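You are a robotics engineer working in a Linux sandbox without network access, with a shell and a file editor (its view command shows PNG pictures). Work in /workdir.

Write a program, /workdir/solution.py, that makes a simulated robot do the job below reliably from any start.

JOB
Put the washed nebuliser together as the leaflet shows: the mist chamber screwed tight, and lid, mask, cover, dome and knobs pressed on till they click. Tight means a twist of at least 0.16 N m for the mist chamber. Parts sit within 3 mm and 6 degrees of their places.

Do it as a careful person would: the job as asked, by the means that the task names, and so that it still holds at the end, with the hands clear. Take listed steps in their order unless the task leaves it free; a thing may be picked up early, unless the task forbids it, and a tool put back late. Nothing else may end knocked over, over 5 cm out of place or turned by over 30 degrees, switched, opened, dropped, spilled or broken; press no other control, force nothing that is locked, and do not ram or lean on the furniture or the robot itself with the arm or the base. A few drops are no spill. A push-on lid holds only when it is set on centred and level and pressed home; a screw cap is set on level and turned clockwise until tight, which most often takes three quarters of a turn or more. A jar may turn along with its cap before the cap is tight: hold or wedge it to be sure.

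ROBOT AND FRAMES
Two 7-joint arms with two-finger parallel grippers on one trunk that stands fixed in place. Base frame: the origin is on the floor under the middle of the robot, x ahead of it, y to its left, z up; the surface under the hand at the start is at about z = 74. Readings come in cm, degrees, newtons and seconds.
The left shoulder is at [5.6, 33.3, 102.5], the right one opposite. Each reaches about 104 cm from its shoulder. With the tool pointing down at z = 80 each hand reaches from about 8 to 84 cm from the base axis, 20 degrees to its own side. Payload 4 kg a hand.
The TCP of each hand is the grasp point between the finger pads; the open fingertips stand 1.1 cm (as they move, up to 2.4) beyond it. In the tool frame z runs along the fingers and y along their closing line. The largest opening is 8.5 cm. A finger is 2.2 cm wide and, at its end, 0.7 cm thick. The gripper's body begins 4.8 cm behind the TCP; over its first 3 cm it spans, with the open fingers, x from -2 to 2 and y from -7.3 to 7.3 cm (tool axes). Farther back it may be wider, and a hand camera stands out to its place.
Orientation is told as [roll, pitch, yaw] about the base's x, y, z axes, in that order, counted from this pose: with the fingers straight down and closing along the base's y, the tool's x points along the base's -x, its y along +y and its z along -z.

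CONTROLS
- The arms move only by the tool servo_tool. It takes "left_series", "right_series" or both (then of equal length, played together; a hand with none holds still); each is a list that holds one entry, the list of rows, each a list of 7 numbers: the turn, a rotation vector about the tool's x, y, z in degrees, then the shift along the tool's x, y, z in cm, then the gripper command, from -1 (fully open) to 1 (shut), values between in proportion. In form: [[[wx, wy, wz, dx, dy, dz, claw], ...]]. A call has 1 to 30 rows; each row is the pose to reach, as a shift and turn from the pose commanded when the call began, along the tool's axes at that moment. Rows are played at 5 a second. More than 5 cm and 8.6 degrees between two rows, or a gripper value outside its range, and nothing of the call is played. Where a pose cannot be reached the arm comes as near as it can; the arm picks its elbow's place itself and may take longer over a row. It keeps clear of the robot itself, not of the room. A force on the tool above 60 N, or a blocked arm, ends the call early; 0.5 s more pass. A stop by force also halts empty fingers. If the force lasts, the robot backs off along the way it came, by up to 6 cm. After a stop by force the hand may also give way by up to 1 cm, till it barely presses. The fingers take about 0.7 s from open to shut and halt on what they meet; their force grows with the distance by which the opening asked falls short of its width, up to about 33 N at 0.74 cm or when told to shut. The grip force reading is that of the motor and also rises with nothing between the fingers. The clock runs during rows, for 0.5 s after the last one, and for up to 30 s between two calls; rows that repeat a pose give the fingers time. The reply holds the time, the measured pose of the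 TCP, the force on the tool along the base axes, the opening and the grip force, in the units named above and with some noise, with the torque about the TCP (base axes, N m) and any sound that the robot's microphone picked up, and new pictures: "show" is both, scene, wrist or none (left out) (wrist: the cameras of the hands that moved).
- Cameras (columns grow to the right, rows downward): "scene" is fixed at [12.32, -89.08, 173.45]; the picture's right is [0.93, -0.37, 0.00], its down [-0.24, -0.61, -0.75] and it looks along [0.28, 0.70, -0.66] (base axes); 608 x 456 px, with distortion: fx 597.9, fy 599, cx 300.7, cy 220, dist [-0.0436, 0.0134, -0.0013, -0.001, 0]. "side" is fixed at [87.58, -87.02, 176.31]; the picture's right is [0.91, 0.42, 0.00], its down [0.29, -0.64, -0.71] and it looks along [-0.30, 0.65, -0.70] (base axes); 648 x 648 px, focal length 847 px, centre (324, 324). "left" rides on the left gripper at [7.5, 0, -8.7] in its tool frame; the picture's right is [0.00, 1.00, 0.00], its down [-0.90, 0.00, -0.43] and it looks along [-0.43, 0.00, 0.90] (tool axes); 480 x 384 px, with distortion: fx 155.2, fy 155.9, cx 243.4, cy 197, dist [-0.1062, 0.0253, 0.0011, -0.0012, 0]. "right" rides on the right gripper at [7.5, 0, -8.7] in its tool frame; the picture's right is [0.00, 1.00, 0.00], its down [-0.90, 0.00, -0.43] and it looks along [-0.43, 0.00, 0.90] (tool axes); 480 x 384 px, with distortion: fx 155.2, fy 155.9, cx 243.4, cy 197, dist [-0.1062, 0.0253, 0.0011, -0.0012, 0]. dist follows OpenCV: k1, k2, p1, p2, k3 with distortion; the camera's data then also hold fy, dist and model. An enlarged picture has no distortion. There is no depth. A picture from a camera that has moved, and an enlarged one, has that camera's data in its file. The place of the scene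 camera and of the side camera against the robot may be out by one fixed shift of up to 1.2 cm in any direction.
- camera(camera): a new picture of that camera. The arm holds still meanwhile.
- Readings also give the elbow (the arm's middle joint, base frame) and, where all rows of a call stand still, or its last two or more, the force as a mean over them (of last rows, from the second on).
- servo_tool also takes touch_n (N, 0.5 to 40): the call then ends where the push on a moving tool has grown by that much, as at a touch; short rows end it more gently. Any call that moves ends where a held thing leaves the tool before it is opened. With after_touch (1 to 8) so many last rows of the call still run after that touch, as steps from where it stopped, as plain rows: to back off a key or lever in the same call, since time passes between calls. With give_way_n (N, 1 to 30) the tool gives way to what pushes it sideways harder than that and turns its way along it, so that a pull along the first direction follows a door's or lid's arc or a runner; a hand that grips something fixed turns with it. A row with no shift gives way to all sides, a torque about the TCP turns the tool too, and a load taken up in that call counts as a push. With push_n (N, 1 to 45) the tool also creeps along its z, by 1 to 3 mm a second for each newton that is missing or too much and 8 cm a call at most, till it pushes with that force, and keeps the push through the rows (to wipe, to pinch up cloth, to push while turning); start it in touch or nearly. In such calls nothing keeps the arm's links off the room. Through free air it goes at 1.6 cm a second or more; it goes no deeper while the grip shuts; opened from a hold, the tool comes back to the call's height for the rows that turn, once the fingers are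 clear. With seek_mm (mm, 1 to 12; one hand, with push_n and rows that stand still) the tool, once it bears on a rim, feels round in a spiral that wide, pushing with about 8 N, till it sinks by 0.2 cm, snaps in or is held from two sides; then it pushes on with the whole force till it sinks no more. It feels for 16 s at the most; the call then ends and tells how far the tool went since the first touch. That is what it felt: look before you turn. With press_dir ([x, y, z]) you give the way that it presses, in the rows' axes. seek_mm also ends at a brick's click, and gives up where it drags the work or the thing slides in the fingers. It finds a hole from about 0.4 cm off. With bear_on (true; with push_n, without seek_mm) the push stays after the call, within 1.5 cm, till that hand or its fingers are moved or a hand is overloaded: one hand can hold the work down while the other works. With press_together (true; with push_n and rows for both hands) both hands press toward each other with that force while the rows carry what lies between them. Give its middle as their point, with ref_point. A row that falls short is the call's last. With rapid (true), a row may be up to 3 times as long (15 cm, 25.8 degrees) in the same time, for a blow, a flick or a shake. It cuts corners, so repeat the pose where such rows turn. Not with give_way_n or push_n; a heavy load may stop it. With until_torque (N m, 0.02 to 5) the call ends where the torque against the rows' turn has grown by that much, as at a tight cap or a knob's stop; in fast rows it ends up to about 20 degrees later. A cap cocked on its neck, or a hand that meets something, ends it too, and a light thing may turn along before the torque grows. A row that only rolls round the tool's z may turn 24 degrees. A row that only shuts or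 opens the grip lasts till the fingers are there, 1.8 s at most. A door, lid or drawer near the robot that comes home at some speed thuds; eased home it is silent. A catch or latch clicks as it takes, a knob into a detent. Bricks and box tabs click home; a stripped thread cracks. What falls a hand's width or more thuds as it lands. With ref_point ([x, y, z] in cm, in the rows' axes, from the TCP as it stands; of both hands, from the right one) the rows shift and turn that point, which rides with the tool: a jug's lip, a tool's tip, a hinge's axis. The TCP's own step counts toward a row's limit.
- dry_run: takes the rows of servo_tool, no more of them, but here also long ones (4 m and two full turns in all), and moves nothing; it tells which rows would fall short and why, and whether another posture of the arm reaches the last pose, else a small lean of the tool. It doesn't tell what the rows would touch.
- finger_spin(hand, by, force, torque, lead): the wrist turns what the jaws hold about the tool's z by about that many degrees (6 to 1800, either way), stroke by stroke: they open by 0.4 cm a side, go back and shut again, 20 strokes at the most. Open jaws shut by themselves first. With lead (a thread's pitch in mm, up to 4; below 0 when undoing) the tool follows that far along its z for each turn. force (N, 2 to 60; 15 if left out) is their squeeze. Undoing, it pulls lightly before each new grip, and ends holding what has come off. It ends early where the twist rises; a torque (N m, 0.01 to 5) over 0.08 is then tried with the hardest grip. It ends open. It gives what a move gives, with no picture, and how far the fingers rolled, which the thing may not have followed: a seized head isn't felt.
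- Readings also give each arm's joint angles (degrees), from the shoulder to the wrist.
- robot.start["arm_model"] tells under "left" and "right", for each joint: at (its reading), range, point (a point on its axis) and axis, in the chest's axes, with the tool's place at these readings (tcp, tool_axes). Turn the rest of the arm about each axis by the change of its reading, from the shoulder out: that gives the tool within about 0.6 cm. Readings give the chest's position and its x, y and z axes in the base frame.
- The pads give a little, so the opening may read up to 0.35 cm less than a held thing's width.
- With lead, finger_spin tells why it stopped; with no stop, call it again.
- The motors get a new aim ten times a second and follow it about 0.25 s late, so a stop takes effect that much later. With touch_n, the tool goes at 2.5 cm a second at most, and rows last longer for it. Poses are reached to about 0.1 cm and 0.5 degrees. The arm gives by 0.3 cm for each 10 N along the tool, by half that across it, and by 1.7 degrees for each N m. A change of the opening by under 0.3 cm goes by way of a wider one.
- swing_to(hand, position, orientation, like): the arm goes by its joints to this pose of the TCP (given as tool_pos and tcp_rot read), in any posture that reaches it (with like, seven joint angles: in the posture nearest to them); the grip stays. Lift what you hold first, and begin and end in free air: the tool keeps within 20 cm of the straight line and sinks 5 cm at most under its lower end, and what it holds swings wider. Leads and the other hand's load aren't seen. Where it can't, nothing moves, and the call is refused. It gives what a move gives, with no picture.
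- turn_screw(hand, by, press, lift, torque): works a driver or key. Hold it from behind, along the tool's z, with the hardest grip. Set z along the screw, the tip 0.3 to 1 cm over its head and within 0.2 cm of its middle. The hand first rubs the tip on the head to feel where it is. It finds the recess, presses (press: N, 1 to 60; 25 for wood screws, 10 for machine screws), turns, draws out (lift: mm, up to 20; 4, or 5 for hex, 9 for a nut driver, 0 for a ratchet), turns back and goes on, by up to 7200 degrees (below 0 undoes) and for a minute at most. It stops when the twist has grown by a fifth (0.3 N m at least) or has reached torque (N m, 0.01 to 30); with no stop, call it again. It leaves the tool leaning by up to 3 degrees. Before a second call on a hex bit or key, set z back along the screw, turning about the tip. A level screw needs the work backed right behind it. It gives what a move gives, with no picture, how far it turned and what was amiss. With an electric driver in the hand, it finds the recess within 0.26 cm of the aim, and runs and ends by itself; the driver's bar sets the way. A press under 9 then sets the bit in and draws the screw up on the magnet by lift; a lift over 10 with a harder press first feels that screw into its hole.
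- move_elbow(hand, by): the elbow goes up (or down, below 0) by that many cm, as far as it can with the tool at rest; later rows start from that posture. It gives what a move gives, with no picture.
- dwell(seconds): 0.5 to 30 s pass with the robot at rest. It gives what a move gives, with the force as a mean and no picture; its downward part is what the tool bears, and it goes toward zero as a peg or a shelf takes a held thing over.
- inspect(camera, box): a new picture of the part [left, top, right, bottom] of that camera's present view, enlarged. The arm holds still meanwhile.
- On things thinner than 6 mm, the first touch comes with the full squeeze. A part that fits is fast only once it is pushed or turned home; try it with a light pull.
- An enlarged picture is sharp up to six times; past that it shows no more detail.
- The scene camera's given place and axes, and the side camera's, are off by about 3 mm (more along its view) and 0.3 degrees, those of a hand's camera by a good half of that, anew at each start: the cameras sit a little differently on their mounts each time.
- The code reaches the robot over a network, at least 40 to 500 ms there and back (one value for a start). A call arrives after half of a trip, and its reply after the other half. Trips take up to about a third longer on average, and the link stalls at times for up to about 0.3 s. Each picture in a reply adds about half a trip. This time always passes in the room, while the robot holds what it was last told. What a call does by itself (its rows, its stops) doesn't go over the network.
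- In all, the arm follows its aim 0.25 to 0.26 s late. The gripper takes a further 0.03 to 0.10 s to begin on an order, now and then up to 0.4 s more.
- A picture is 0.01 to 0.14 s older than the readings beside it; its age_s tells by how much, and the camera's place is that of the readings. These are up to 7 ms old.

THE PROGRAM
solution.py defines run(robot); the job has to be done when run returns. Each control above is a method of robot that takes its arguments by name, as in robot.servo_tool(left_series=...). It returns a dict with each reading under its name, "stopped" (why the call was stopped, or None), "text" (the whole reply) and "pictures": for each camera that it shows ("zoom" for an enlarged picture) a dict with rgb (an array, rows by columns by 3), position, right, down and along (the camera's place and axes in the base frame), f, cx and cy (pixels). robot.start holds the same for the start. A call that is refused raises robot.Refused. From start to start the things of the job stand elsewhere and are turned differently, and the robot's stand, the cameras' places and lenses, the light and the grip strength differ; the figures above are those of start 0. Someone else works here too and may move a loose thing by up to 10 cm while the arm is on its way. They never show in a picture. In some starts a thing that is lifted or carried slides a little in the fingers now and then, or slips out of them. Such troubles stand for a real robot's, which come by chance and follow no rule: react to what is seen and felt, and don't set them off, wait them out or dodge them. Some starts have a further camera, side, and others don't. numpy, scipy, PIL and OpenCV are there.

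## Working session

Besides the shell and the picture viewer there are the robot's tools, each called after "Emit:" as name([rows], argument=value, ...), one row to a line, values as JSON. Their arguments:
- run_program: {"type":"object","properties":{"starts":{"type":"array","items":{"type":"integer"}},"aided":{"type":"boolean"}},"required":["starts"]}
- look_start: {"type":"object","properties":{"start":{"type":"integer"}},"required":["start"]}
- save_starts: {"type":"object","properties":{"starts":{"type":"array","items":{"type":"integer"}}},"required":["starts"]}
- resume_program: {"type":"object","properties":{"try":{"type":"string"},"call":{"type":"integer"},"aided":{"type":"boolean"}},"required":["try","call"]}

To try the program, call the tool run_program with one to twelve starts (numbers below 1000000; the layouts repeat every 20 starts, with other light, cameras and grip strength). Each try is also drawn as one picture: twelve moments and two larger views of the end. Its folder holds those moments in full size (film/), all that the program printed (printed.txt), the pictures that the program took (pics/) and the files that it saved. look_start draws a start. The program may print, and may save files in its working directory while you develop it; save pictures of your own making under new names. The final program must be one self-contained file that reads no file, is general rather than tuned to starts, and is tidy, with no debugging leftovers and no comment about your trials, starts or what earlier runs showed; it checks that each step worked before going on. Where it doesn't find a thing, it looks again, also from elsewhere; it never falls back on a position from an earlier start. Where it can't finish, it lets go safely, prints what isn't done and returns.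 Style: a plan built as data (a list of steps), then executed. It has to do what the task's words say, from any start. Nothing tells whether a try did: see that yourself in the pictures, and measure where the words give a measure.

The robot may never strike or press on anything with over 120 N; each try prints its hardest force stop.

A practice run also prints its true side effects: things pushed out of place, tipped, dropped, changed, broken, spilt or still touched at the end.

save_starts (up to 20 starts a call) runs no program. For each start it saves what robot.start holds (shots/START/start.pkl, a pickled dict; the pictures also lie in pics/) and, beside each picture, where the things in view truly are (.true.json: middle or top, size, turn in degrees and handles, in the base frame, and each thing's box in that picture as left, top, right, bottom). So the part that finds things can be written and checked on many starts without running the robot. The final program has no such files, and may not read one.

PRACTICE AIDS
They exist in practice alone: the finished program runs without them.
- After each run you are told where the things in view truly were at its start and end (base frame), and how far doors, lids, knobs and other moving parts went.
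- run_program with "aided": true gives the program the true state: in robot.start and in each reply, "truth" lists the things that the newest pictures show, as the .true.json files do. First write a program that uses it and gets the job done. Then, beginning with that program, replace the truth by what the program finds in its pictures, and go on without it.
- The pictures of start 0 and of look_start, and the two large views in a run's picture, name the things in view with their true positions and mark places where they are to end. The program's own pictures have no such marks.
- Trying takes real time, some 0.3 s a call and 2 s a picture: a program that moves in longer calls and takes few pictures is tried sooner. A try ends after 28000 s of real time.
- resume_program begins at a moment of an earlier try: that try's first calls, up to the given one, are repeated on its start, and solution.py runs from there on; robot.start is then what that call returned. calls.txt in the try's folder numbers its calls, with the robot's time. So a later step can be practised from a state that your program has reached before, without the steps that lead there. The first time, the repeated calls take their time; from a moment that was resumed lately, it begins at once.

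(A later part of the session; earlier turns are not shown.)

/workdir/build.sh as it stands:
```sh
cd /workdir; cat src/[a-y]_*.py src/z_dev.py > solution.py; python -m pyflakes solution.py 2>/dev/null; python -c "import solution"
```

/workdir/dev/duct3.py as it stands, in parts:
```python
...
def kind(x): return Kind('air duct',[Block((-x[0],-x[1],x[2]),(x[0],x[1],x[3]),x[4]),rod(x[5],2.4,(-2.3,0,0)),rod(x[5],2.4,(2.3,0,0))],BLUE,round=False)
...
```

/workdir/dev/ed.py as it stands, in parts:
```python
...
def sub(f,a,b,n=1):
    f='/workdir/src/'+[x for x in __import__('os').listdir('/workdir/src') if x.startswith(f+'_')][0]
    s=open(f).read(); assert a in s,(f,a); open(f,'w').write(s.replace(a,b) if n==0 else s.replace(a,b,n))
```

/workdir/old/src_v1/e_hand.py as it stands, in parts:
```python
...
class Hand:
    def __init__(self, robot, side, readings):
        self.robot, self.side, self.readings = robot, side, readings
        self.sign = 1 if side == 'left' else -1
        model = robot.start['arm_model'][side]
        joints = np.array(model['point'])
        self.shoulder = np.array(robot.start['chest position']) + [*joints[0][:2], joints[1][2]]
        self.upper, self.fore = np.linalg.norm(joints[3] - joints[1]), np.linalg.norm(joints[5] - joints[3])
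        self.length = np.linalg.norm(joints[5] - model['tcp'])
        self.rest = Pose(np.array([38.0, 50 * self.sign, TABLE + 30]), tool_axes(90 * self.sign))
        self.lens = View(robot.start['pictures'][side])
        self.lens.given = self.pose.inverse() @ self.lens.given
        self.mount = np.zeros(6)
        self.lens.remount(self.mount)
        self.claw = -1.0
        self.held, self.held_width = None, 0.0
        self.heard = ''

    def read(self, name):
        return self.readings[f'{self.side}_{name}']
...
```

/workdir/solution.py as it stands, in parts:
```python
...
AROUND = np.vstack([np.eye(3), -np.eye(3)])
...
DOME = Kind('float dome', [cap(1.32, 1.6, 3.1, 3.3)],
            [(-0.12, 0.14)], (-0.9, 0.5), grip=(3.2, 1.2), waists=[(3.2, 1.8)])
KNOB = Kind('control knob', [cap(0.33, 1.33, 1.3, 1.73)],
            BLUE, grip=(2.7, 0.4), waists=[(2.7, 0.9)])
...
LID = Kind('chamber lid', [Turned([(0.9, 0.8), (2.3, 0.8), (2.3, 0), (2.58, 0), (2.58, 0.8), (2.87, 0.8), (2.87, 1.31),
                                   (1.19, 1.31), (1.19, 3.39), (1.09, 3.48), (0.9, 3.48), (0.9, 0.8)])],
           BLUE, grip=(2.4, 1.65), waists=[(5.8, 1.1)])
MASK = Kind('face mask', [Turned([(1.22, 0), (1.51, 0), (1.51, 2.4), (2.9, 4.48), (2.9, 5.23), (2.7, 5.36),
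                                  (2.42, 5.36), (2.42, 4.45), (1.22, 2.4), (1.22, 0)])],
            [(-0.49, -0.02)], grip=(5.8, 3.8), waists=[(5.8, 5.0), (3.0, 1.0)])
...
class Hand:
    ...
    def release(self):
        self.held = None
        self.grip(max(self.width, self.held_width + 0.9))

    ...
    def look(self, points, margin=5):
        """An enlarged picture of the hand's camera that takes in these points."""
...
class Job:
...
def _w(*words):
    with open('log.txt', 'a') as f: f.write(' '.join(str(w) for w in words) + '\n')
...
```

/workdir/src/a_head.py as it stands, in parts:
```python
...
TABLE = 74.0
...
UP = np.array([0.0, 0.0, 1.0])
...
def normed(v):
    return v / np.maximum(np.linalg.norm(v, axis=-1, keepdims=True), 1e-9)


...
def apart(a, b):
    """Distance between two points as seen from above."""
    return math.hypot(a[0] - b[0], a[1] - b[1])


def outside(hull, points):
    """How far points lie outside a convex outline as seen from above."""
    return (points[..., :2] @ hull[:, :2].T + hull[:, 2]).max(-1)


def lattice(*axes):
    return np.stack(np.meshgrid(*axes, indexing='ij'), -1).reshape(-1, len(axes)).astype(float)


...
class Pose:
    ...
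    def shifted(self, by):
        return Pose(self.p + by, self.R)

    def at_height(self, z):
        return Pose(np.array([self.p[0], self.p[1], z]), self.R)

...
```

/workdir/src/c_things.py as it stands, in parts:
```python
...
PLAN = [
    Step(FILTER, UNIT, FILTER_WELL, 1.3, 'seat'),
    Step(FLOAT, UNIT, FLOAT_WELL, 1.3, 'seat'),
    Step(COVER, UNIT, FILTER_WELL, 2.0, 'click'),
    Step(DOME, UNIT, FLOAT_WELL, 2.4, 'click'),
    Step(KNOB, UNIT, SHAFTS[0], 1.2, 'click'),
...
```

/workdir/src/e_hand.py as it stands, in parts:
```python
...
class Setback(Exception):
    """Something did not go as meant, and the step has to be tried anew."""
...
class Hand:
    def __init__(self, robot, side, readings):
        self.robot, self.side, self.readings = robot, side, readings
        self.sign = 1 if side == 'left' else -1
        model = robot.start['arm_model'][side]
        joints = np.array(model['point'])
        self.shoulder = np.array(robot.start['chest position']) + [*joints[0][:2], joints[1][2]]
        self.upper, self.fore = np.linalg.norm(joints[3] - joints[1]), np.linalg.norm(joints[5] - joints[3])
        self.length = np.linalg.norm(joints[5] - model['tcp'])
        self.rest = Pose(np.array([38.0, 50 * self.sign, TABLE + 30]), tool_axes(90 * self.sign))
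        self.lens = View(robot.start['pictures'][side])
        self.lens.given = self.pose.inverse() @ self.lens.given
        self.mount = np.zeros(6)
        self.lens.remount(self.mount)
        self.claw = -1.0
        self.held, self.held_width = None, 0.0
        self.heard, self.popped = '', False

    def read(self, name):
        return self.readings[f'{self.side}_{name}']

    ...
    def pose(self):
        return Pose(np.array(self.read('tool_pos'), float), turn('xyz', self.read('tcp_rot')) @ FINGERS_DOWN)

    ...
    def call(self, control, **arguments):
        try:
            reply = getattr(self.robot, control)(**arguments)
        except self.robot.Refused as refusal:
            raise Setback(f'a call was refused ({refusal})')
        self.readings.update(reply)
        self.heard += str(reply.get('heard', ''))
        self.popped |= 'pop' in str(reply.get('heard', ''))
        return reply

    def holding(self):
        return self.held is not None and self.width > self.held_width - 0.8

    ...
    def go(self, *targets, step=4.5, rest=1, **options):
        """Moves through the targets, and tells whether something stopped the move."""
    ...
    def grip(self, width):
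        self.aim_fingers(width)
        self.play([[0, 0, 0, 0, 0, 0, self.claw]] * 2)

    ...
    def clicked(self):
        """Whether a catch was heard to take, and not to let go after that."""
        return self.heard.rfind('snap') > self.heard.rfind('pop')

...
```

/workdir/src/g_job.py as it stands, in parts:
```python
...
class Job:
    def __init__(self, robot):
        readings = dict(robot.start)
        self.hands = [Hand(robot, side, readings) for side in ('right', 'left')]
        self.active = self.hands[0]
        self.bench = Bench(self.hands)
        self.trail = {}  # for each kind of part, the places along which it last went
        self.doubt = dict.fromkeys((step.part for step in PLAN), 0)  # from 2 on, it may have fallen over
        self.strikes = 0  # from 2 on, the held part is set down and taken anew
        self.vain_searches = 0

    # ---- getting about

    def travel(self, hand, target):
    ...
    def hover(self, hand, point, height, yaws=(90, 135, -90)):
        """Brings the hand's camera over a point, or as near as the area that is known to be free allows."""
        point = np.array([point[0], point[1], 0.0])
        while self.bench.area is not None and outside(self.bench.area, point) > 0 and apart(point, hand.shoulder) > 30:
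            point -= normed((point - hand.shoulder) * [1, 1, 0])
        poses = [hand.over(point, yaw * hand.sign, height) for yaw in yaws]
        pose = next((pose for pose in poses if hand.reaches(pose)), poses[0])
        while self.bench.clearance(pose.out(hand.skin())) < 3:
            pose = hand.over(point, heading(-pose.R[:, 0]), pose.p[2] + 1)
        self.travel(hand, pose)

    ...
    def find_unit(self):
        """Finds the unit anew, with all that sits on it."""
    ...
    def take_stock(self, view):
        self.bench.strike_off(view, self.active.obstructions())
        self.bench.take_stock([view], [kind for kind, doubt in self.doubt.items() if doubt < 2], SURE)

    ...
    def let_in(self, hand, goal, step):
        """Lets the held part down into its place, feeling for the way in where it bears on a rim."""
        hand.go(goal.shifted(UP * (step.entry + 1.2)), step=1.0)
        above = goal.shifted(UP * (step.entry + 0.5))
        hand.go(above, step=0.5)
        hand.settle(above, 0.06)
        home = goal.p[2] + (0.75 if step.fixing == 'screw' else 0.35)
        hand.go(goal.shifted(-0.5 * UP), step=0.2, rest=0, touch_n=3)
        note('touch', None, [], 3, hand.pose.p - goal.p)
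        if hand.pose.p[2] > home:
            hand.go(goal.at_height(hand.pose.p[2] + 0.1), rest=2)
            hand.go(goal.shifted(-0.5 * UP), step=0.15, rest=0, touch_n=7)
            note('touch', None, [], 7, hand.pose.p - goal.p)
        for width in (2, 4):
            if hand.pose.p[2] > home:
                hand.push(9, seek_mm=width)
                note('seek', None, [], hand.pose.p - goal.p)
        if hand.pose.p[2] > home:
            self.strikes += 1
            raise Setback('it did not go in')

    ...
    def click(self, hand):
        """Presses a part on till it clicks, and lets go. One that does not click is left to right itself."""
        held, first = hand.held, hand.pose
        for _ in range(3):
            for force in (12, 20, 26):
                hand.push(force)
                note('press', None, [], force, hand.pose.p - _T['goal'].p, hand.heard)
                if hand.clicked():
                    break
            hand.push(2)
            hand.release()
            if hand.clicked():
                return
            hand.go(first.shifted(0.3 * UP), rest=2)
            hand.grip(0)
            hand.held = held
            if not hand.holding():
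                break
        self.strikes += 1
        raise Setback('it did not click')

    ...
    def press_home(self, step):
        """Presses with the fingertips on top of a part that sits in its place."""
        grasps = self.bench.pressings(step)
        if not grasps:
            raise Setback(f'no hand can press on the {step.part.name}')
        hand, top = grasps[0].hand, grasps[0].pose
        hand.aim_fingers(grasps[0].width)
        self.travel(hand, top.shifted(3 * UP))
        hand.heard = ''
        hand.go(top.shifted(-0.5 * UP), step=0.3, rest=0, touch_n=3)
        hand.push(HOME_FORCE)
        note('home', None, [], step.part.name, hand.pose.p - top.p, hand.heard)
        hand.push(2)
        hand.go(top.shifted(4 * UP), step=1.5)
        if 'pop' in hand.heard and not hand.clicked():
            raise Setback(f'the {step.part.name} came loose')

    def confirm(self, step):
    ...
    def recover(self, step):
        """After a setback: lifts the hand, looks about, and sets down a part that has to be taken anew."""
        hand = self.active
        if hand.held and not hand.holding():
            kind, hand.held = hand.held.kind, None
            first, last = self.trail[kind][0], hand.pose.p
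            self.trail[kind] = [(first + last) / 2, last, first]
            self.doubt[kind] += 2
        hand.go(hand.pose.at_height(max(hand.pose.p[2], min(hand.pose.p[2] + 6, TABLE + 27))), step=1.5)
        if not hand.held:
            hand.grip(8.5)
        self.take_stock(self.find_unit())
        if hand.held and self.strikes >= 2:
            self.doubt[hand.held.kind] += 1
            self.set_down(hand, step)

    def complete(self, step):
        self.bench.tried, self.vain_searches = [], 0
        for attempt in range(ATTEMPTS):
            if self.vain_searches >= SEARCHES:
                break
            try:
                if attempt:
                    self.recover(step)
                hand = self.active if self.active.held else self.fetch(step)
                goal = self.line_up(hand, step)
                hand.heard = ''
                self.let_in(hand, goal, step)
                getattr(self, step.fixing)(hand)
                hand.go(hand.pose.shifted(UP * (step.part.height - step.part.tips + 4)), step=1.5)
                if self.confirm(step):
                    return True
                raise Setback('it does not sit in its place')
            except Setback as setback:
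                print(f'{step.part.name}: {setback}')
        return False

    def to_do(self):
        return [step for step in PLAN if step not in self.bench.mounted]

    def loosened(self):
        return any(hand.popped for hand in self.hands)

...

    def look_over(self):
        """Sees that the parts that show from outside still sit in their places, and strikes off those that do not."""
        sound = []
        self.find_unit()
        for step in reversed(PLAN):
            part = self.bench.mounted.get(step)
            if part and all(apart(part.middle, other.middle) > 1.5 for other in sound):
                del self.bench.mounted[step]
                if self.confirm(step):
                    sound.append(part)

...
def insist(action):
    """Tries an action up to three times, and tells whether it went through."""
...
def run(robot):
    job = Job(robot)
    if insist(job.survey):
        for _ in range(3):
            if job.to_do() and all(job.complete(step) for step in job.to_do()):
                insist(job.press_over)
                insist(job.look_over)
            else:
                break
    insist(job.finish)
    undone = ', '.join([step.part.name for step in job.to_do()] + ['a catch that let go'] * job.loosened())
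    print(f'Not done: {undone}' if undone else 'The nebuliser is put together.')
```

```bash
cd /workdir && cat src/f_bench.py src/z_dev.py dev/t9.py dev/t11.py dev/x8.py dev/ed.py
```

```text
# ---------------------------------------------------------------- the bench

@dataclass(frozen=True)
class Grasp:
    hand: Hand
    pose: Pose
    width: float
    opening: float
    merit: float


def righting(held, width):
    """The tool's pose over a level spot that sets a held part on it as upright as the hand's bulk allows."""
    up = held.pose.R[:, 2]
    ideal = np.clip(math.degrees(math.atan2(-up[0], -up[2])), -60, 40) * (abs(up[1]) < 0.7)
    lowest = np.vstack([held.skin(), fingers(width).skin])
    for lean in np.linspace(ideal, 0, 13):
        R = tool_axes(0, lean)
        floor = (lowest @ R[2]).min()
        if (BULK.skin @ R[2]).min() > floor + 0.8:
            break
    return Pose(-np.append(R[:2] @ held.middle, floor), R)


def pinches(body, point, closing, width):
    """Poses of the tool with a point of a body between the pads, and the fingertips clear of what it lies on."""
    tip = tip_length(width)
    for lean, aside in lattice(range(-60, 41, 10), (-0.6, 0, 0.6)) if abs(closing[2]) < 0.55 else ():
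        R = tool_axes(heading(closing) - 90, lean, math.degrees(math.asin(closing[2])))
        deepest = Pose(point - R @ [aside, 0, tip - 0.9], R)
        least = max(body.foot() + 0.2 - deepest.out(fingers(width).skin)[:, 2].min(), 0)
        for pose in (deepest.shifted((least + rise) * UP) for rise in (0, 0.2, 0.4)):
            x, _, z = pose.into(point)
            if abs(x) < 0.9 and z < tip - 0.3 and body.distance(pose.out(fingers(width + 0.4).skin)).min() > 0:
                yield pose
                break


class Bench:
    """What is known to stand where, and the grasps that it leaves room for."""

    def __init__(self, hands):
        self.hands = hands
        self.unit, self.loose, self.mounted = None, [], {}
        self.homes = self.ground = self.area = None
        self.tried = []

    def bodies(self, *but):
        unit = [self.unit, Body(HOUSING, self.unit.pose)] if self.unit else []
        return [body for body in unit + self.loose + list(self.mounted.values()) if body not in but]

    def parts(self, kind):
        return [body for body in self.loose if body.kind is kind]

    def base_of(self, step):
        return next(body for body in self.bodies(*self.loose) if body.kind is step.onto)

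    def seat_of(self, step):
        return self.base_of(step).pose @ placed(*step.seat)

    def move_unit(self, pose):
        for body in self.mounted.values():
            body.pose = pose @ self.unit.pose.inverse() @ body.pose
        self.unit.pose = pose

    def missing(self, kind):
        known = self.bodies() + [hand.held for hand in self.hands if hand.held]
        return sum(step.part is kind for step in PLAN) > sum(body.kind is kind for body in known)

    def admit(self, body):
        """Takes a sighting for a part, if one is missing and no other stands there."""
        rivals = self.loose + [other for other in self.mounted.values() if other.kind.tints == body.kind.tints]
        if self.missing(body.kind) and all(other.distance(body.middle[None])[0] > 0.3 for other in rivals):
            self.loose.append(body)

    def take_stock(self, views, kinds, least):
        """Notes the parts that stand in these pictures and are missing so far."""
        housing = Body(HOUSING, self.unit.pose)
        found = [body for kind in kinds if self.missing(kind)
                 for view in views for body in sightings(view, kind, self.bodies())]
        for body in ranked(found):
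            if body.score > least and housing.distance(body.middle[None])[0] > 0:
                self.admit(body)

    def strike_off(self, view, hidden):
        """Forgets the parts that a picture shows to be gone from where they were."""
        for body in list(self.loose):
            others = hidden + self.bodies(body)
            covered = any(other.hides(body.middle[None], view.eye)[0] for other in others)
            if view.shows(body.skin()).all() and not covered and colouring(view, body, others) < 0.12:
                self.loose.remove(body)

    def mark_out(self):
        """Fixes the ground that the job's things take up, and the area between it and the robot."""
        corners = [body.skin()[:, :2] for body in self.bodies()]
        self.homes = np.array([body.middle for body in self.bodies()])
        self.ground = ConvexHull(np.vstack(corners)).equations
        self.area = ConvexHull(np.vstack(corners + [hand.shoulder[:2] for hand in self.hands])).equations

    def gaps(self, points):
        return np.min([body.distance(points) for body in self.bodies()], 0)

    def clearance(self, points, *but):
        """The least distance from these points to the things that are known."""
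        least = 5.0
        for body in self.bodies(*but):
            near = points[np.linalg.norm(points - body.middle, axis=1) < body.kind.size + least]
            if len(near):
                least = min(least, body.distance(near).min())
        return least

    def spot_at(self, view, pixel, kind):
        """Where a part is that shows at a pixel, if it rests on what lies behind it."""
        ray = np.array([view.on_level(pixel, z) for z in np.arange(TABLE + 22, TABLE, -0.25)])
        behind = ray[np.argmax(np.append(self.gaps(ray)[:-1] < 0.1, True))]
        return view.on_level(pixel, behind[2] + 0.6 * kind.size)

    def free_spots(self, kind):
        """Places with room for a part, among and in front of where the job's things stood, the roomiest first."""
        spots = lattice(np.arange(20, 80, 2.5), np.arange(-50, 50, 2.5), [TABLE + 1])
        beyond = spots[:, None] - self.homes
        in_front = ((beyond[..., 0] < 1) & (abs(beyond[..., 1]) < 7)).any(1)
        spots = spots[in_front & (outside(self.ground, spots) < -kind.radius)]
        gaps = self.gaps(spots) - kind.radius
        order = np.argsort(-np.minimum(gaps, 7) + 0.03 * np.linalg.norm(spots - self.unit.pose.p, axis=1))
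        return [spots[i] - UP for i in order if gaps[i] > 1.5]

    def grasps(self, hand, poses, width, rise, openings, *but):
        """Those of these poses that the hand reaches and has room at, best first; ones tried before come last."""
        grasps = []
        for pose in poses:
            if hand.reaches(pose) and hand.reaches(pose.shifted(rise * UP)):
                bulk = pose.out(BULK.skin)
                far_out = np.clip((outside(self.area, bulk) - 0.4 * (bulk[:, 2] - TABLE)).max(), 0, 25)
                between = pose.out(fingers(width).skin * [1, 0.3, 1])
                free = min(self.clearance(np.vstack([bulk, between]), *but), bulk[:, 2].min() - TABLE - 0.5, 2.0)
                for opening in np.minimum(width + np.array(openings), 8.5):
                    swept = pose.out(np.vstack([fingers(width).skin, fingers(opening).skin]))
                    room = min(self.clearance(swept, *but), free)
                    if room > 0.3:
                        break
                repeats = sum(apart(pose.p, other.p) < 2 and np.trace(pose.R.T @ other.R) > 2.5 for other in self.tried)
                narrowed = opening < min(width + openings[0], 8.5)
                merit = room - 0.08 * far_out - 0.3 * narrowed - abs(hand.posture(pose)[2]) / 500
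                if room > -0.15 and merit > -0.7:
                    grasps.append(Grasp(hand, pose, width, opening, merit - repeats))
        return sorted(grasps, key=lambda grasp: -grasp.merit)

    def upright_grasps(self, hand, kind, pose, rise, openings, *but):
        """Ways to hold a standing part from straight above and go up by `rise`."""
        yaws = heading(pose.R[:, 0]) + np.array([0, 180]) if not kind.round else range(0, 360, 15)
        poses = [Pose(pose.p + UP * (kind.tips + tip_length(kind.width)), tool_axes(yaw)) for yaw in yaws]
        return self.grasps(hand, poses, kind.width, rise, openings, *but)

    def placings(self, hand, step):
        seat = self.seat_of(step)
        under = [body for body in self.mounted.values() if apart(body.pose.p, seat.p) < 1]
        held = self.parts(step.part)
        return self.upright_grasps(hand, step.part, seat, step.entry + 3, [0.8], self.unit, *under, *held)

    def pressings(self, step):
        """Ways to set both fingertips on the upper rim of a part that sits in its place, best first."""
        kind, seat = step.part, self.mounted[step].pose
        width = 2 * np.hypot(*kind.skin[kind.skin[:, 2] == kind.height, :2].T).max() - 1.0
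        poses = [Pose(seat.p + UP * (kind.height + tip_length(width)), tool_axes(yaw)) for yaw in range(0, 360, 15)]
        under = [body for body in self.mounted.values() if apart(body.pose.p, seat.p) < 1]
        grasps = [grasp for hand in self.hands for grasp in self.grasps(hand, poses, width, 4, [0], self.unit, *under)]
        return sorted(grasps, key=lambda grasp: -grasp.merit)

    def leaning_grasps(self, hand, body):
        """Ways to take a part however it lies."""
        frame, grasps = body.pose, []
        if body.kind.round:
            frame = frame @ placed(0, 0, 0, heading((frame.R[2, 1], -frame.R[2, 0])))
        for height, closing, width in body.kind.handles:
            poses = pinches(body, frame.out(height * UP), frame.R @ closing, width)
            grasps += self.grasps(hand, poses, width, 11, [2.0, 1.1], body)
        return grasps

    def setting_down(self, hand, held, width, step):
        """A way to set the held part down, as upright as it can be, where a hand can take it on to its place."""
        placers = [other for other in self.hands if self.placings(other, step)] or self.hands
        tool, ways = righting(held, width), []
        for spot in self.free_spots(held.kind):
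            if any(27 < other.posture(Pose(spot + 4 * UP, FINGERS_DOWN))[0] < 68 for other in placers):
                poses = [placed(*spot, yaw) @ tool for yaw in range(0, 360, 20)]
                ways += self.grasps(hand, poses, width, 11, [2.0])[:1]
                if ways and ways[-1].merit > min(1.2, tool.out(BULK.skin)[:, 2].min() - 0.9):
                    break
        return max(ways, key=lambda way: way.merit, default=None)

    def moving_grasp(self, body, step):
        """The grasp that best brings a part to stand where it is handy."""
        def worth(grasp):
            held = Body(body.kind, grasp.pose.inverse() @ body.pose)
            tool = righting(held, grasp.width)
            off_centre = abs(held.middle[0])
            return (2 * min(grasp.merit, 1.0) - (tool @ held.pose).tilt() / 15 - 0.1 * off_centre
                    - (2 - abs(tool.R[2, 2]) - abs(grasp.pose.R[2, 2])))

        grasps = [grasp for hand in self.hands for grasp in self.leaning_grasps(hand, body)]
        for grasp in sorted(grasps, key=worth, reverse=True)[:12]:
            if self.setting_down(grasp.hand, Body(body.kind, grasp.pose.inverse() @ body.pose), grasp.width, step):
                return grasp
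        return None


# DEV ONLY
import pickle, time, re, traceback
from PIL import Image
np.set_printoptions(precision=2, suppress=True, legacy='1.25')
_N = [0]; _LOG = []; _T = {}
def _w(*words):
    with open('log.txt', 'a') as f: f.write(' '.join(str(w) for w in words) + '\n')
_print = print
def print(*words):
    _w('!!', *words); _print(f'[{_N[0]}]', *words)
def note(tag, view, bodies, *words, others=()):
    if view is None: return _w('#   ', tag, *words)
    im = view.picture['rgb'].astype(np.float32); im = (np.clip(im / np.percentile(im, 99.5), 0, 1) ** .75 * 255).astype(np.uint8)
    for b, col in zip(bodies, [(255, 0, 0), (255, 255, 0), (0, 255, 0)] * 9):
        P, _ = b.edges(view.eye, 0.1, [o for o in others if o is not b])
        for u in view.project(P[view.shows(P)]): im[int(u[1]), int(u[0])] = col
    _N[0] += 1
    Image.fromarray(im).save(f'n{_N[0]:03d}_{tag}.jpg', quality=90)
    ser = lambda b: (b.kind.name, b.pose.p, b.pose.R, b.kind.pieces[3].at[1] * 2 - .7 if b.kind.name == 'fingers' else b.score)
    _LOG.append((tag, view.picture, view.camera.p, view.camera.R, [ser(b) for b in bodies], [ser(b) for b in others], _T.get('truth')))
    _w(f'#[{_N[0]}]', tag, *words)
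_call = Hand.call
def _logged(self, control, **a):
    r = _call(self, control, **a)
    odd = [l.replace("the force on the tool changed by as much as was asked; the commanded pose now lies on the row's line, as far along as the tool got", 'TOUCH') for l in r['text'].split('\n') if not re.match(r'(left_|right_|time_s|chest|left joints|right joints)', l)]
    opts = {k: v for k, v in a.items() if 'series' not in k}
    n = len(a.get(self.side + '_series', [[]])[0])
    _w(f"{r['time_s']} {self.side[0]} {control[:5]} n={n} {opts or ''} -> {self.read('tool_pos')} {self.read('tcp_rot')} F{self.read('wrist_force')} w{self.read('grip_width')} J{[round(a) for a in self.read('joint angles')]}", *odd)
    return r
Hand.call = _logged
_run = run
def run(robot):
    _insp = robot.inspect
    def insp(**a):
        r = _insp(**a); _T['truth'] = r.get('truth'); return r
    try: robot.inspect = insp
    except Exception: pass
    try: _run(robot)
    except Exception: _w('!!', traceback.format_exc()); raise
    finally: pickle.dump(_LOG, open('notes.pkl', 'wb'))

_let_in = Job.let_in
def _noted_let_in(self, hand, goal, step):
    _T['goal'] = goal; return _let_in(self, hand, goal, step)
Job.let_in = _noted_let_in

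# faults: lid left unlatched before the mask; first snap of some parts unheard; examine on seated parts
_once = set()
_click = Job.click
def _tz(hand):
    hand.look(hand.pose.p + 8 * AROUND)
    _w('!! TRUTH', [(a['name'], a['centre'][2]) for a in _T.get('truth') or [] if any(k in a['name'] for k in ('lid', 'mask', 'cover', 'dome', 'knob')) and a['centre'][2] > 80])
def click(self, hand):
    held = hand.held
    if held.kind in (COVER, MASK) and held.kind not in _once and int(self.bench.homes[0][0] * 1000) % 2:
        _once.add(held.kind); _w('!! DEAF'); _T['deaf'] = True; hand.heard = ''
    _click(self, hand); _T['deaf'] = False
    if held.kind in (LID, DOME, KNOB) and held.kind not in _once:
        _once.add(held.kind); _w('!! UNLATCH', held.kind.name)
        hand.grip(0); hand.go(hand.pose.shifted(0.75 * UP), step=0.1); hand.go(hand.pose.shifted(-0.45 * UP), step=0.1, touch_n=1); hand.release(); _tz(hand)
Job.click = click
_c2 = Hand.call
def _deaf(self, control, **a):
    h = self.heard; r = _c2(self, control, **a)
    if _T.get('deaf'): self.heard = h
    return r
Hand.call = _deaf
_rec = Job.recover
def recover(self, step):
    _T['deaf'] = False; return _rec(self, step)
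Job.recover = recover
_confirm = Job.confirm
def confirm(self, step):
    if step not in _once:
        _once.add(step); ok = _confirm(self, step); body = self.bench.mounted.pop(step, None)
        if body:
            f = self.examine(step.part, body.middle); _w('!! EXAM', step.part.name, f and (f.middle - body.middle, round(f.pose.tilt()), round(f.score, 2)))
            self.bench.mounted[step] = body
        return ok
    return _confirm(self, step)
Job.confirm = confirm
_ph = Job.press_home
def press_home(self, step):
    _ph(self, step); _tz(self.active)
Job.press_home = press_home

_P = PLAN[:]
_survey = Job.survey
def survey(self):
    _survey(self); PLAN[:] = [_P[i] for i in (9, 11, 12)]
Job.survey = survey
def _tz(hand):
    hand.look(hand.pose.p + 8 * AROUND)
    t = _T.get('truth') or []
    _w('!! TRUTH', [(a['name'], a.get('centre'), a['tilt']) for a in t if any(k in a['name'] for k in ('lid', 'mask')) and a['centre'][2] > 80])
_li = Job.let_in
def let_in(self, hand, goal, step):
    if step.part is MASK and not _T.get('done'):
        _T['done'] = 1; _T['goal'] = goal
        for tilt, dx in ((0, .25), (2.5, 0), (-4, 0), (4, 0.15), (6, 0)):
            _w('!! EXPERIMENT face mask'); _w('!! TILT', tilt, dx)
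            foot = Pose((goal @ hand.held.pose).p + 2.0 * UP, goal.R)
            g = (foot @ Pose(np.zeros(3), turn('y', tilt)) @ foot.inverse() @ goal)
            hand.go(g.shifted(3.4 * UP), step=1); hand.go(g.shifted(2.7 * UP), step=.5); hand.settle(g.shifted(2.7 * UP), .06)
            hand.go(g.shifted(1.5 * UP), step=.2, touch_n=7)
            if hand.pose.p[2] > g.p[2] + 1.8: hand.push(9, seek_mm=2)
            hand.go(g.shifted(1.2 * UP + dx * g.R[:, 0]), step=.2, touch_n=12)
            hand.push(12); hand.push(18); _tz(hand)
            hand.go(hand.pose.shifted(5 * UP), step=1.5); _tz(hand)
            self.travel(hand, goal.shifted(5 * UP))
            try: self.measure_hold(hand)
            except Setback: pass
            goal = self.seated_pose(hand, step)
            if [a for a in _T['truth'] if 'lid' in a['name']][0]['centre'][2] > 90.35: break
    return _li(self, hand, goal, step)
Job.let_in = let_in
Job.press_over = Job.look_over
ATTEMPTS = 2
import sys,re
on=False
for l in open(sys.argv[1]):
    l=l.rstrip()
    if 'EXPERIMENT' in l: on=True; part=l.split()[-1]; print('\n'+l); continue
    if re.match(r'#\[\d+\] check',l): on=False
    if not on: continue
    if 'TRUTH' in l:
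        t=eval(l[9:]); print(' T',[(n.split()[-1],c[2],ti) for n,c,ti in t if n.split()[-1] in ((part,) if part not in('lid','mask') else ('lid','mask'))]); continue
    if l.startswith('   mean'): print('m',re.sub(r' +',' ',l[8:]),end='; '); continue
    m=re.match(r'[\d.]+ \w \w+ n=\d+ (.*?) ?-> \[(.*?)\] \[.*?\] F(\[.*?\]) w(\S+) J\[.*?\](.*)',l)
    if m:
        o=m.group(1).replace("'",'')
        print(o, 'z'+m.group(2).split()[-1], m.group(3) if o else '', m.group(5)[:30], end=' ')
    else: print(l)
import re
def sub(f,a,b,n=1):
    f='/workdir/src/'+[x for x in __import__('os').listdir('/workdir/src') if x.startswith(f+'_')][0]
    s=open(f).read(); assert a in s,(f,a); open(f,'w').write(s.replace(a,b) if n==0 else s.replace(a,b,n))
```

```bash
cd /workdir && grep -n -E "EXPERIMENT|TRUTH|pop|snap|^!!" runs/029_start58/log.txt | cut -c1-260 | tail -50; cat runs/029_start58/printed.txt | tail -20
```

```text
72:181.5 l servo n=6 {'push_n': 12} -> [45.77, 13.15, 92.67] [-0.3, 0.3, 149.9] F[-0.4, 1.2, 11.5] w2.38 J[15, 26, -16, 97, 9, 57, -4] heard: snap
73:#    press 12 [ 0.1  -0.08  0.07] snap
89:!! EXPERIMENT face mask
90:!! TILT 0 0.25
96:210.0 l servo n=6 {'push_n': 12} -> [45.87, 13.14, 95.59] [-0.2, 0.4, 149.9] F[-5.8, 2.1, 11.7] w5.74 J[14, 24, -18, 94, 9, 62, -4] heard: snap
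98:!! TRUTH [('chamber lid', [45.8, 13.2, 90.3], 0), ('round face mask', [45.8, 13.1, 92.5], 1)]
99:213.4 l servo n=5  -> [46.03, 13.15, 99.21] [-0.2, 0.3, 149.9] F[-0.1, 0.4, 0.1] w5.74 J[14, 23, -18, 90, 8, 69, -3] heard: pop
100:!! TRUTH [('chamber lid', [45.8, 13.2, 90.3], 0), ('round face mask', [45.9, 13.2, 96.7], 1)]
103:!! EXPERIMENT face mask
104:!! TILT 2.5 0
109:222.7 l servo n=6 {'push_n': 12} -> [45.9, 13.12, 94.97] [-0.1, 3.1, 149.8] F[-3.2, 4.0, 12.3] w5.74 J[13, 23, -18, 97, 8, 58, -4] heard: snap
111:!! TRUTH [('chamber lid', [45.8, 13.2, 90.3], 0), ('round face mask', [45.8, 13.2, 92.5], 0)]
112:226.1 l servo n=5  -> [45.99, 12.93, 98.76] [0.2, 2.9, 149.9] F[-0.1, 0.0, -0.3] w5.71 J[13, 21, -18, 93, 7, 64, -3] heard: pop
113:!! TRUTH [('chamber lid', [45.8, 13.2, 90.3], 0), ('round face mask', [45.8, 13.1, 96.8], 0)]
116:!! EXPERIMENT face mask
117:!! TILT -4 0
122:236.0 l servo n=6 {'push_n': 12} -> [46.04, 13.03, 94.46] [-0.2, -0.8, 149.9] F[-2.6, 1.2, 10.7] w5.71 J[15, 26, -17, 94, 9, 62, -4] heard: snap
124:!! TRUTH [('chamber lid', [45.8, 13.2, 90.3], 0), ('round face mask', [45.8, 13.2, 92.5], 0)]
125:239.4 l servo n=5  -> [46.28, 12.96, 98.19] [-0.2, -1.0, 150.0] F[-0.7, 0.0, -0.6] w5.71 J[14, 24, -18, 89, 8, 69, -4] heard: pop, pop
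126:!! TRUTH [('chamber lid', [45.8, 13.2, 90.4], 0), ('round face mask', [45.9, 13.1, 96.8], 0)]
132:246.6 l servo n=17 {'touch_n': 3} -> [46.26, 12.87, 96.09] [-0.2, -0.4, 149.9] F[-0.1, 0.8, -0.3] w5.71 J[15, 25, -17, 92, 8, 65, -4] heard: snap stopped in row 5 (left hand): TOUCH
135:252.1 l servo n=19 {'touch_n': 7} -> [46.13, 12.98, 94.05] [-0.2, -0.2, 149.9] F[-0.4, -0.3, -0.1] w5.71 J[15, 26, -17, 94, 9, 61, -4] heard: snap stopped in row 19 (left hand): TOUCH
138:#    press 12 [-0.04  0.    0.15] snappopsnappopsnappop, popsnapsnap
149:!! Not done: a catch that let go
[22] Not done: a catch that let go
```

```bash
cd /workdir && sed -n '121,150p' runs/029_start58/log.txt | cut -c1-260; ls runs/029_start58 | head -50; cat runs/029_start58/*.txt | grep -i -E "lid|mask" | tail -12 | cut -c1-300
```

```text
234.2 l servo n=4 {'touch_n': 12} -> [46.15, 12.91, 95.56] [-0.2, -0.8, 149.9] F[1.4, -1.0, 0.3] w5.71 J[15, 26, -18, 92, 8, 64, -4]
236.0 l servo n=6 {'push_n': 12} -> [46.04, 13.03, 94.46] [-0.2, -0.8, 149.9] F[-2.6, 1.2, 10.7] w5.71 J[15, 26, -17, 94, 9, 62, -4] heard: snap
237.7 l servo n=6 {'push_n': 18} -> [46.15, 12.98, 93.93] [-0.3, -0.7, 149.8] F[-2.3, 2.0, 13.6] w5.71 J[15, 27, -17, 94, 9, 61, -4]
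!! TRUTH [('chamber lid', [45.8, 13.2, 90.3], 0), ('round face mask', [45.8, 13.2, 92.5], 0)]
239.4 l servo n=5  -> [46.28, 12.96, 98.19] [-0.2, -1.0, 150.0] F[-0.7, 0.0, -0.6] w5.71 J[14, 24, -18, 89, 8, 69, -4] heard: pop, pop
!! TRUTH [('chamber lid', [45.8, 13.2, 90.4], 0), ('round face mask', [45.9, 13.1, 96.8], 0)]
240.8 l servo n=2 {'touch_n': 6} -> [45.94, 13.12, 99.31] [0.0, 3.1, 150.0] F[-0.4, 0.9, -1.0] w5.71 J[13, 20, -18, 93, 7, 65, -3]
#[17] hold face mask (0.48, array([-0.2 ,  0.01, -0.03]), 0.2) (0.78, array([ 0.09,  0.01, -0.53]), 3.6) SLID
242.8 l servo n=4  -> [46.15, 12.98, 97.34] [0.3, -0.2, 149.9] F[0.1, 0.0, -0.6] w5.71 J[14, 24, -18, 91, 8, 66, -3]
243.9 l servo n=3  -> [46.13, 13.03, 96.6] [-0.2, -0.4, 149.9] F[0.4, 0.0, -0.6] w5.71 J[14, 25, -17, 92, 8, 65, -4]
245.1 l servo n=3  -> [46.23, 12.99, 96.6] [-0.2, -0.4, 149.9] F[0.3, 0.0, -0.5] w5.71 J[14, 25, -17, 92, 8, 65, -4]
246.6 l servo n=17 {'touch_n': 3} -> [46.26, 12.87, 96.09] [-0.2, -0.4, 149.9] F[-0.1, 0.8, -0.3] w5.71 J[15, 25, -17, 92, 8, 65, -4] heard: snap stopped in row 5 (left hand): TOUCH
#    touch 3 [ 0.07 -0.11  2.2 ]
247.8 l servo n=3  -> [46.13, 13.04, 96.24] [0.5, -0.7, 149.9] F[-0.2, -0.1, -0.4] w5.71 J[14, 25, -18, 92, 8, 65, -3]
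252.1 l servo n=19 {'touch_n': 7} -> [46.13, 12.98, 94.05] [-0.2, -0.2, 149.9] F[-0.4, -0.3, -0.1] w5.71 J[15, 26, -17, 94, 9, 61, -4] heard: snap stopped in row 19 (left hand): TOUCH
#    touch 7 [-0.06  0.    0.16]
253.8 l servo n=6 {'push_n': 12} -> [46.15, 12.98, 94.04] [-0.2, 0.0, 149.8] F[-2.8, 0.8, 10.8] w5.71 J[15, 26, -17, 95, 9, 61, -4]
#    press 12 [-0.04  0.    0.15] snappopsnappopsnappop, popsnapsnap
255.6 l servo n=6 {'push_n': 2} -> [46.14, 13.0, 94.04] [-0.1, -0.2, 149.8] F[-0.7, -1.1, 0.4] w5.71 J[15, 26, -17, 94, 9, 61, -4]
256.7 l servo n=2  -> [46.14, 13.0, 94.05] [-0.1, -0.2, 150.3] F[-0.3, 0.1, -0.5] w6.59 J[15, 26, -17, 94, 8, 61, -5]
258.3 l servo n=5  -> [46.18, 13.05, 99.61] [-0.1, -0.1, 150.3] F[0.2, 0.0, 0.5] w6.59 J[14, 23, -17, 88, 7, 70, -3]
#[18] check 0.84 [-0.09  0.05  0.03] 0.5
261.1 l servo n=10  -> [44.25, 14.76, 101.02] [0.2, -0.2, 89.9] F[0.7, -0.4, 1.6] w6.59 J[4, 21, -31, 91, 11, 72, 54]
#[19] unit 0.74 [0.02 0.12 0.  ]
#[20] check 0.89 [-0.06 -0.    0.02] 0.5
#[21] unit 0.76 [-0.  0.  0.]
#[22] check 0.89 [-0.06 -0.01  0.03] 0.5
266.6 l servo n=10  -> [38.0, 50.17, 103.88] [0.2, -0.1, 90.0] F[1.2, 0.0, -0.3] w6.59 J[-40, 9, -14, 98, 2, 73, 116]
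!! Not done: a catch that let go
calls.txt
film
film.png
log.txt
n001_pick.jpg
n002_grip.jpg
n003_hold.jpg
n004_base.jpg
n005_check.jpg
n006_pick.jpg
n007_grip.jpg
n008_hold.jpg
n009_base.jpg
n010_check.jpg
n011_pick.jpg
n012_grip.jpg
n013_hold.jpg
n014_base.jpg
n015_hold.jpg
n016_hold.jpg
n017_hold.jpg
n018_check.jpg
n019_unit.jpg
n020_check.jpg
n021_unit.jpg
n022_check.jpg
notes.pkl
pics
printed.txt
solution.py
!! EXPERIMENT face mask
!! TRUTH [('chamber lid', [45.8, 13.2, 90.3], 0), ('round face mask', [45.8, 13.1, 92.5], 1)]
!! TRUTH [('chamber lid', [45.8, 13.2, 90.3], 0), ('round face mask', [45.9, 13.2, 96.7], 1)]
#[15] hold face mask (0.38, array([-0.  , -0.02,  0.37]), 0.4) (0.76, array([-0.37,  0.01, -0.57]), 1.4) SLID
!! EXPERIMENT face mask
!! TRUTH [('chamber lid', [45.8, 13.2, 90.3], 0), ('round face mask', [45.8, 13.2, 92.5], 0)]
!! TRUTH [('chamber lid', [45.8, 13.2, 90.3], 0), ('round face mask', [45.8, 13.1, 96.8], 0)]
#[16] hold face mask (0.45, array([ 0.01,  0.  , -0.14]), 1.7) (0.77, array([-0.23, -0.  , -0.5 ]), 3.2) SLID
!! EXPERIMENT face mask
!! TRUTH [('chamber lid', [45.8, 13.2, 90.3], 0), ('round face mask', [45.8, 13.2, 92.5], 0)]
!! TRUTH [('chamber lid', [45.8, 13.2, 90.4], 0), ('round face mask', [45.9, 13.1, 96.8], 0)]
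#[17] hold face mask (0.48, array([-0.2 ,  0.01, -0.03]), 0.2) (0.78, array([ 0.09,  0.01, -0.53]), 3.6) SLID
```

```bash
cd /workdir && cp -r src old/src_v2 && cat > /tmp/e1.py <<'EOF'
exec(open('/workdir/dev/ed.py').read())
sub('a', '''def lattice(''', '''def drawn_into(hull, point):
    """A point as seen from above; if it lies outside a convex outline, a point of the outline near it."""
    point = np.array(point[:2], float)
    for _ in range(9):
        beyond = hull[:, :2] @ point + hull[:, 2]
        point -= max(beyond.max(), 0) * hull[beyond.argmax(), :2]
    return point


def lattice(''')
sub('g', '''        point = np.array([point[0], point[1], 0.0])
        while self.bench.area is not None and outside(self.bench.area, point) > 0 and apart(point, hand.shoulder) > 30:
            point -= normed((point - hand.shoulder) * [1, 1, 0])
''', '''        if self.bench.area is not None:
            point = drawn_into(self.bench.area, point)
''')
sub('e', '''        self.heard, self.popped = '', False
''', '''        self.heard = ''
        self.latched = 0  # the catches that were heard to take, less those that were heard to let go
''')
sub('e', '''        self.heard += str(reply.get('heard', ''))
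        self.popped |= 'pop' in str(reply.get('heard', ''))
''', '''        sounds = str(reply.get('heard', ''))
        self.heard += sounds
        self.latched += sounds.count('snap') - sounds.count('pop')
''')
sub('g', '''        self.vain_searches = 0

''', '''        self.vain_searches = 0
        self.past_mending = 0  # catches that let go and did not take again when pressed

''')
sub('g', '''        hand.go(goal.shifted(UP * (step.entry + 1.2)), step=1.0)
        above''', '''        def caught():
            if self.loosened():
                raise Setback('a catch was heard to let go')
            play = 0.75 if step.fixing == 'screw' else 0.35
            return hand.pose.p[2] > goal.p[2] + play and not (step.fixing == 'click' and hand.clicked())

        hand.go(goal.shifted(UP * (step.entry + 1.2)), step=1.0)
        above''')
sub('g', '''        home = goal.p[2] + (0.75 if step.fixing == 'screw' else 0.35)
''', '')
sub('g', 'if hand.pose.p[2] > home:', 'if caught():', 0)
sub('g', '''            if not hand.holding():
                break
        self.strikes += 1''', '''            if not hand.holding() or self.loosened():
                break
        self.strikes += 1''')
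sub('g', '''        hand.heard = ''
        hand.go(top.shifted(-0.5''', '''        hand.go(top.shifted(-0.5''')
sub('g', '''        if 'pop' in hand.heard and not hand.clicked():
            raise Setback(f'the {step.part.name} came loose')
''', '')
sub('g', '''        hand.go(hand.pose.at_height(max(hand.pose.p[2], min(hand.pose.p[2] + 6, TABLE + 27))), step=1.5)
        if not hand.held:
            hand.grip(8.5)
        self.take_stock(self.find_unit())
        if hand.held and self.strikes >= 2:
''', '''        hand.go(hand.pose.shifted(0.8 * UP), step=0.1, rest=0)
        hand.go(hand.pose.at_height(max(hand.pose.p[2], min(hand.pose.p[2] + 5, TABLE + 27))), step=1.5)
        if not hand.held:
            hand.grip(8.5)
        self.take_stock(self.find_unit())
        if hand.held and (self.strikes >= 2 or self.loosened()):
''')
sub('g', '''    def complete(self, step):
''', '''    def complete(self, step):
        """Works at a step till it is done or a loose catch has to be seen to first; False if it gives up."""
''')
sub('g', '''                    self.recover(step)
''', '''                    self.recover(step)
                    if self.loosened():
                        return True
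''')
s = open('/workdir/src/g_job.py').read()
a, b = s.index('    def loosened(self):'), s.index('    def look_over(self):')
s = s[:a] + '''    def catches(self):
        return [step for step in self.bench.mounted if step.fixing == 'click']

    def open_catches(self):
        """How many of the parts that were clicked on have been heard to come loose."""
        return max(len(self.catches()) - sum(hand.latched for hand in self.hands), 0)

    def loosened(self):
        return self.open_catches() > self.past_mending

    def press_over(self):
        """Presses the clicked parts that lie free home again, the latest first, till all catches hold."""
        for step in sorted(self.catches(), key=PLAN.index, reverse=True):
            if self.loosened() and all(other.onto is not step.part for other in self.bench.mounted):
                self.press_home(step)

''' + s[b:]
a, b = s.index('        for _ in range(3):\n            if job.to_do() and all'), s.index('    insist(job.finish)')
s = s[:a] + '''        for _ in range(2 * len(PLAN)):
            if not (job.to_do() and job.complete(job.to_do()[0])):
                break
            if job.loosened() or not job.to_do():
                insist(job.look_over)
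                insist(job.press_over)
                job.past_mending = job.open_catches()
''' + s[b:]
s = s.replace("['a catch that let go'] * job.loosened()", "['a catch that let go'] * job.open_catches()")
open('/workdir/src/g_job.py', 'w').write(s)
EOF
python /tmp/e1.py && sh build.sh && diff old/src_v2/g_job.py src/g_job.py | head -150; python dev/lint.py
```

```text
24a25
>         self.past_mending = 0  # catches that let go and did not take again when pressed
50,52c51,52
<         point = np.array([point[0], point[1], 0.0])
<         while self.bench.area is not None and outside(self.bench.area, point) > 0 and apart(point, hand.shoulder) > 30:
<             point -= normed((point - hand.shoulder) * [1, 1, 0])
---
>         if self.bench.area is not None:
>             point = drawn_into(self.bench.area, point)
314a315,320
>         def caught():
>             if self.loosened():
>                 raise Setback('a catch was heard to let go')
>             play = 0.75 if step.fixing == 'screw' else 0.35
>             return hand.pose.p[2] > goal.p[2] + play and not (step.fixing == 'click' and hand.clicked())
> 
319d324
<         home = goal.p[2] + (0.75 if step.fixing == 'screw' else 0.35)
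322c327
<         if hand.pose.p[2] > home:
---
>         if caught():
327c332
<             if hand.pose.p[2] > home:
---
>             if caught():
330c335
<         if hand.pose.p[2] > home:
---
>         if caught():
357c362
<             if not hand.holding():
---
>             if not hand.holding() or self.loosened():
390d394
<         hand.heard = ''
396,397d399
<         if 'pop' in hand.heard and not hand.clicked():
<             raise Setback(f'the {step.part.name} came loose')
428c430,431
<         hand.go(hand.pose.at_height(max(hand.pose.p[2], min(hand.pose.p[2] + 6, TABLE + 27))), step=1.5)
---
>         hand.go(hand.pose.shifted(0.8 * UP), step=0.1, rest=0)
>         hand.go(hand.pose.at_height(max(hand.pose.p[2], min(hand.pose.p[2] + 5, TABLE + 27))), step=1.5)
432c435
<         if hand.held and self.strikes >= 2:
---
>         if hand.held and (self.strikes >= 2 or self.loosened()):
436a440
>         """Works at a step till it is done or a loose catch has to be seen to first; False if it gives up."""
443a448,449
>                     if self.loosened():
>                         return True
459a466,472
>     def catches(self):
>         return [step for step in self.bench.mounted if step.fixing == 'click']
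> 
>     def open_catches(self):
>         """How many of the parts that were clicked on have been heard to come loose."""
>         return max(len(self.catches()) - sum(hand.latched for hand in self.hands), 0)
> 
461c474
<         return any(hand.popped for hand in self.hands)
---
>         return self.open_catches() > self.past_mending
464,471c477,480
<         """If a catch was heard to let go, presses all clicked parts home again; the lid by way of the mask."""
<         if self.loosened():
<             self.find_unit()
<             for step in PLAN:
<                 if step.fixing == 'click' and all(other.onto is not step.part for other in PLAN):
<                     self.press_home(step)
<             for hand in self.hands:
<                 hand.popped = False
---
>         """Presses the clicked parts that lie free home again, the latest first, till all catches hold."""
>         for step in sorted(self.catches(), key=PLAN.index, reverse=True):
>             if self.loosened() and all(other.onto is not step.part for other in self.bench.mounted):
>                 self.press_home(step)
508,512c517,518
<         for _ in range(3):
<             if job.to_do() and all(job.complete(step) for step in job.to_do()):
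<                 insist(job.press_over)
<                 insist(job.look_over)
<             else:
---
>         for _ in range(2 * len(PLAN)):
>             if not (job.to_do() and job.complete(job.to_do()[0])):
513a520,523
>             if job.loosened() or not job.to_do():
>                 insist(job.look_over)
>                 insist(job.press_over)
>                 job.past_mending = job.open_catches()
515c525
<     undone = ', '.join([step.part.name for step in job.to_do()] + ['a catch that let go'] * job.loosened())
---
>     undone = ', '.join([step.part.name for step in job.to_do()] + ['a catch that let go'] * job.open_catches())
unused def click
unused def screw
unused import time
```

```bash
cd /workdir && for d in runs/02[0-3]_*; do [ -f $d/log.txt ] && echo $d $(grep -o 'heard: [a-z, ]*' $d/log.txt | sed 's/stopped.*//; s/heard: //; s/ *$//' | sort | uniq -c | tr '\n' ' '); done; tail -5 runs/022_start60/calls.txt
```

```text
runs/020_start40 6 snap 1 thud
runs/020_start53 6 snap
runs/020_start55 6 snap
runs/020_start56 6 snap
runs/020_start57 6 snap
runs/020_start59 6 snap
runs/021_start42 2 pop 8 snap
runs/021_start48 2 pop 8 snap
runs/021_start49 2 pop 8 snap
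runs/023_start61 6 snap
runs/023_start64 6 snap
379 788.3 s inspect
380 788.8 s inspect
381 789.3 s inspect
382 789.8 s inspect
383 793.3 s servo_tool
```

```bash
cd /workdir && cat > dev/t12.py <<'EOF'

# faults: dome, knob unlatched after their click; lid unlatched, with the pop injected at the mask's first touch
_once = set()
_click = Job.click
def _tz(hand):
    hand.look(hand.pose.p + 8 * AROUND)
    _w('!! TRUTH', [(a['name'], a['centre'][2]) for a in _T.get('truth') or [] if any(k in a['name'] for k in ('lid', 'mask', 'cover', 'dome', 'knob')) and a['centre'][2] > 80])
def click(self, hand):
    held = hand.held
    _click(self, hand)
    if held.kind in (LID, DOME, KNOB) and held.kind not in _once:
        _once.add(held.kind); _w('!! UNLATCH', held.kind.name); n = hand.latched
        hand.grip(0); hand.go(hand.pose.shifted(0.75 * UP), step=0.1); hand.go(hand.pose.shifted(-0.45 * UP), step=0.1, touch_n=1); hand.release(); _tz(hand)
        if held.kind is LID:
            _T['owed'] = n - hand.latched; hand.latched = n
Job.click = click
_go = Hand.go
def go(self, *a, **k):
    r = _go(self, *a, **k)
    if k.get('step') == 0.5 and self.held and self.held.kind is MASK and _T.get('owed') and not k.get('touch_n'):
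        self.latched -= _T.pop('owed'); _w('!! INJECT POP')
        raise Setback('injected')
    return r
Hand.go = go
_ph = Job.press_home
def press_home(self, step):
    _ph(self, step); _tz(self.active)
Job.press_home = press_home
EOF
sh build.sh && cat dev/t12.py >> solution.py && python -c "import solution"
```

```text
(no output)
```

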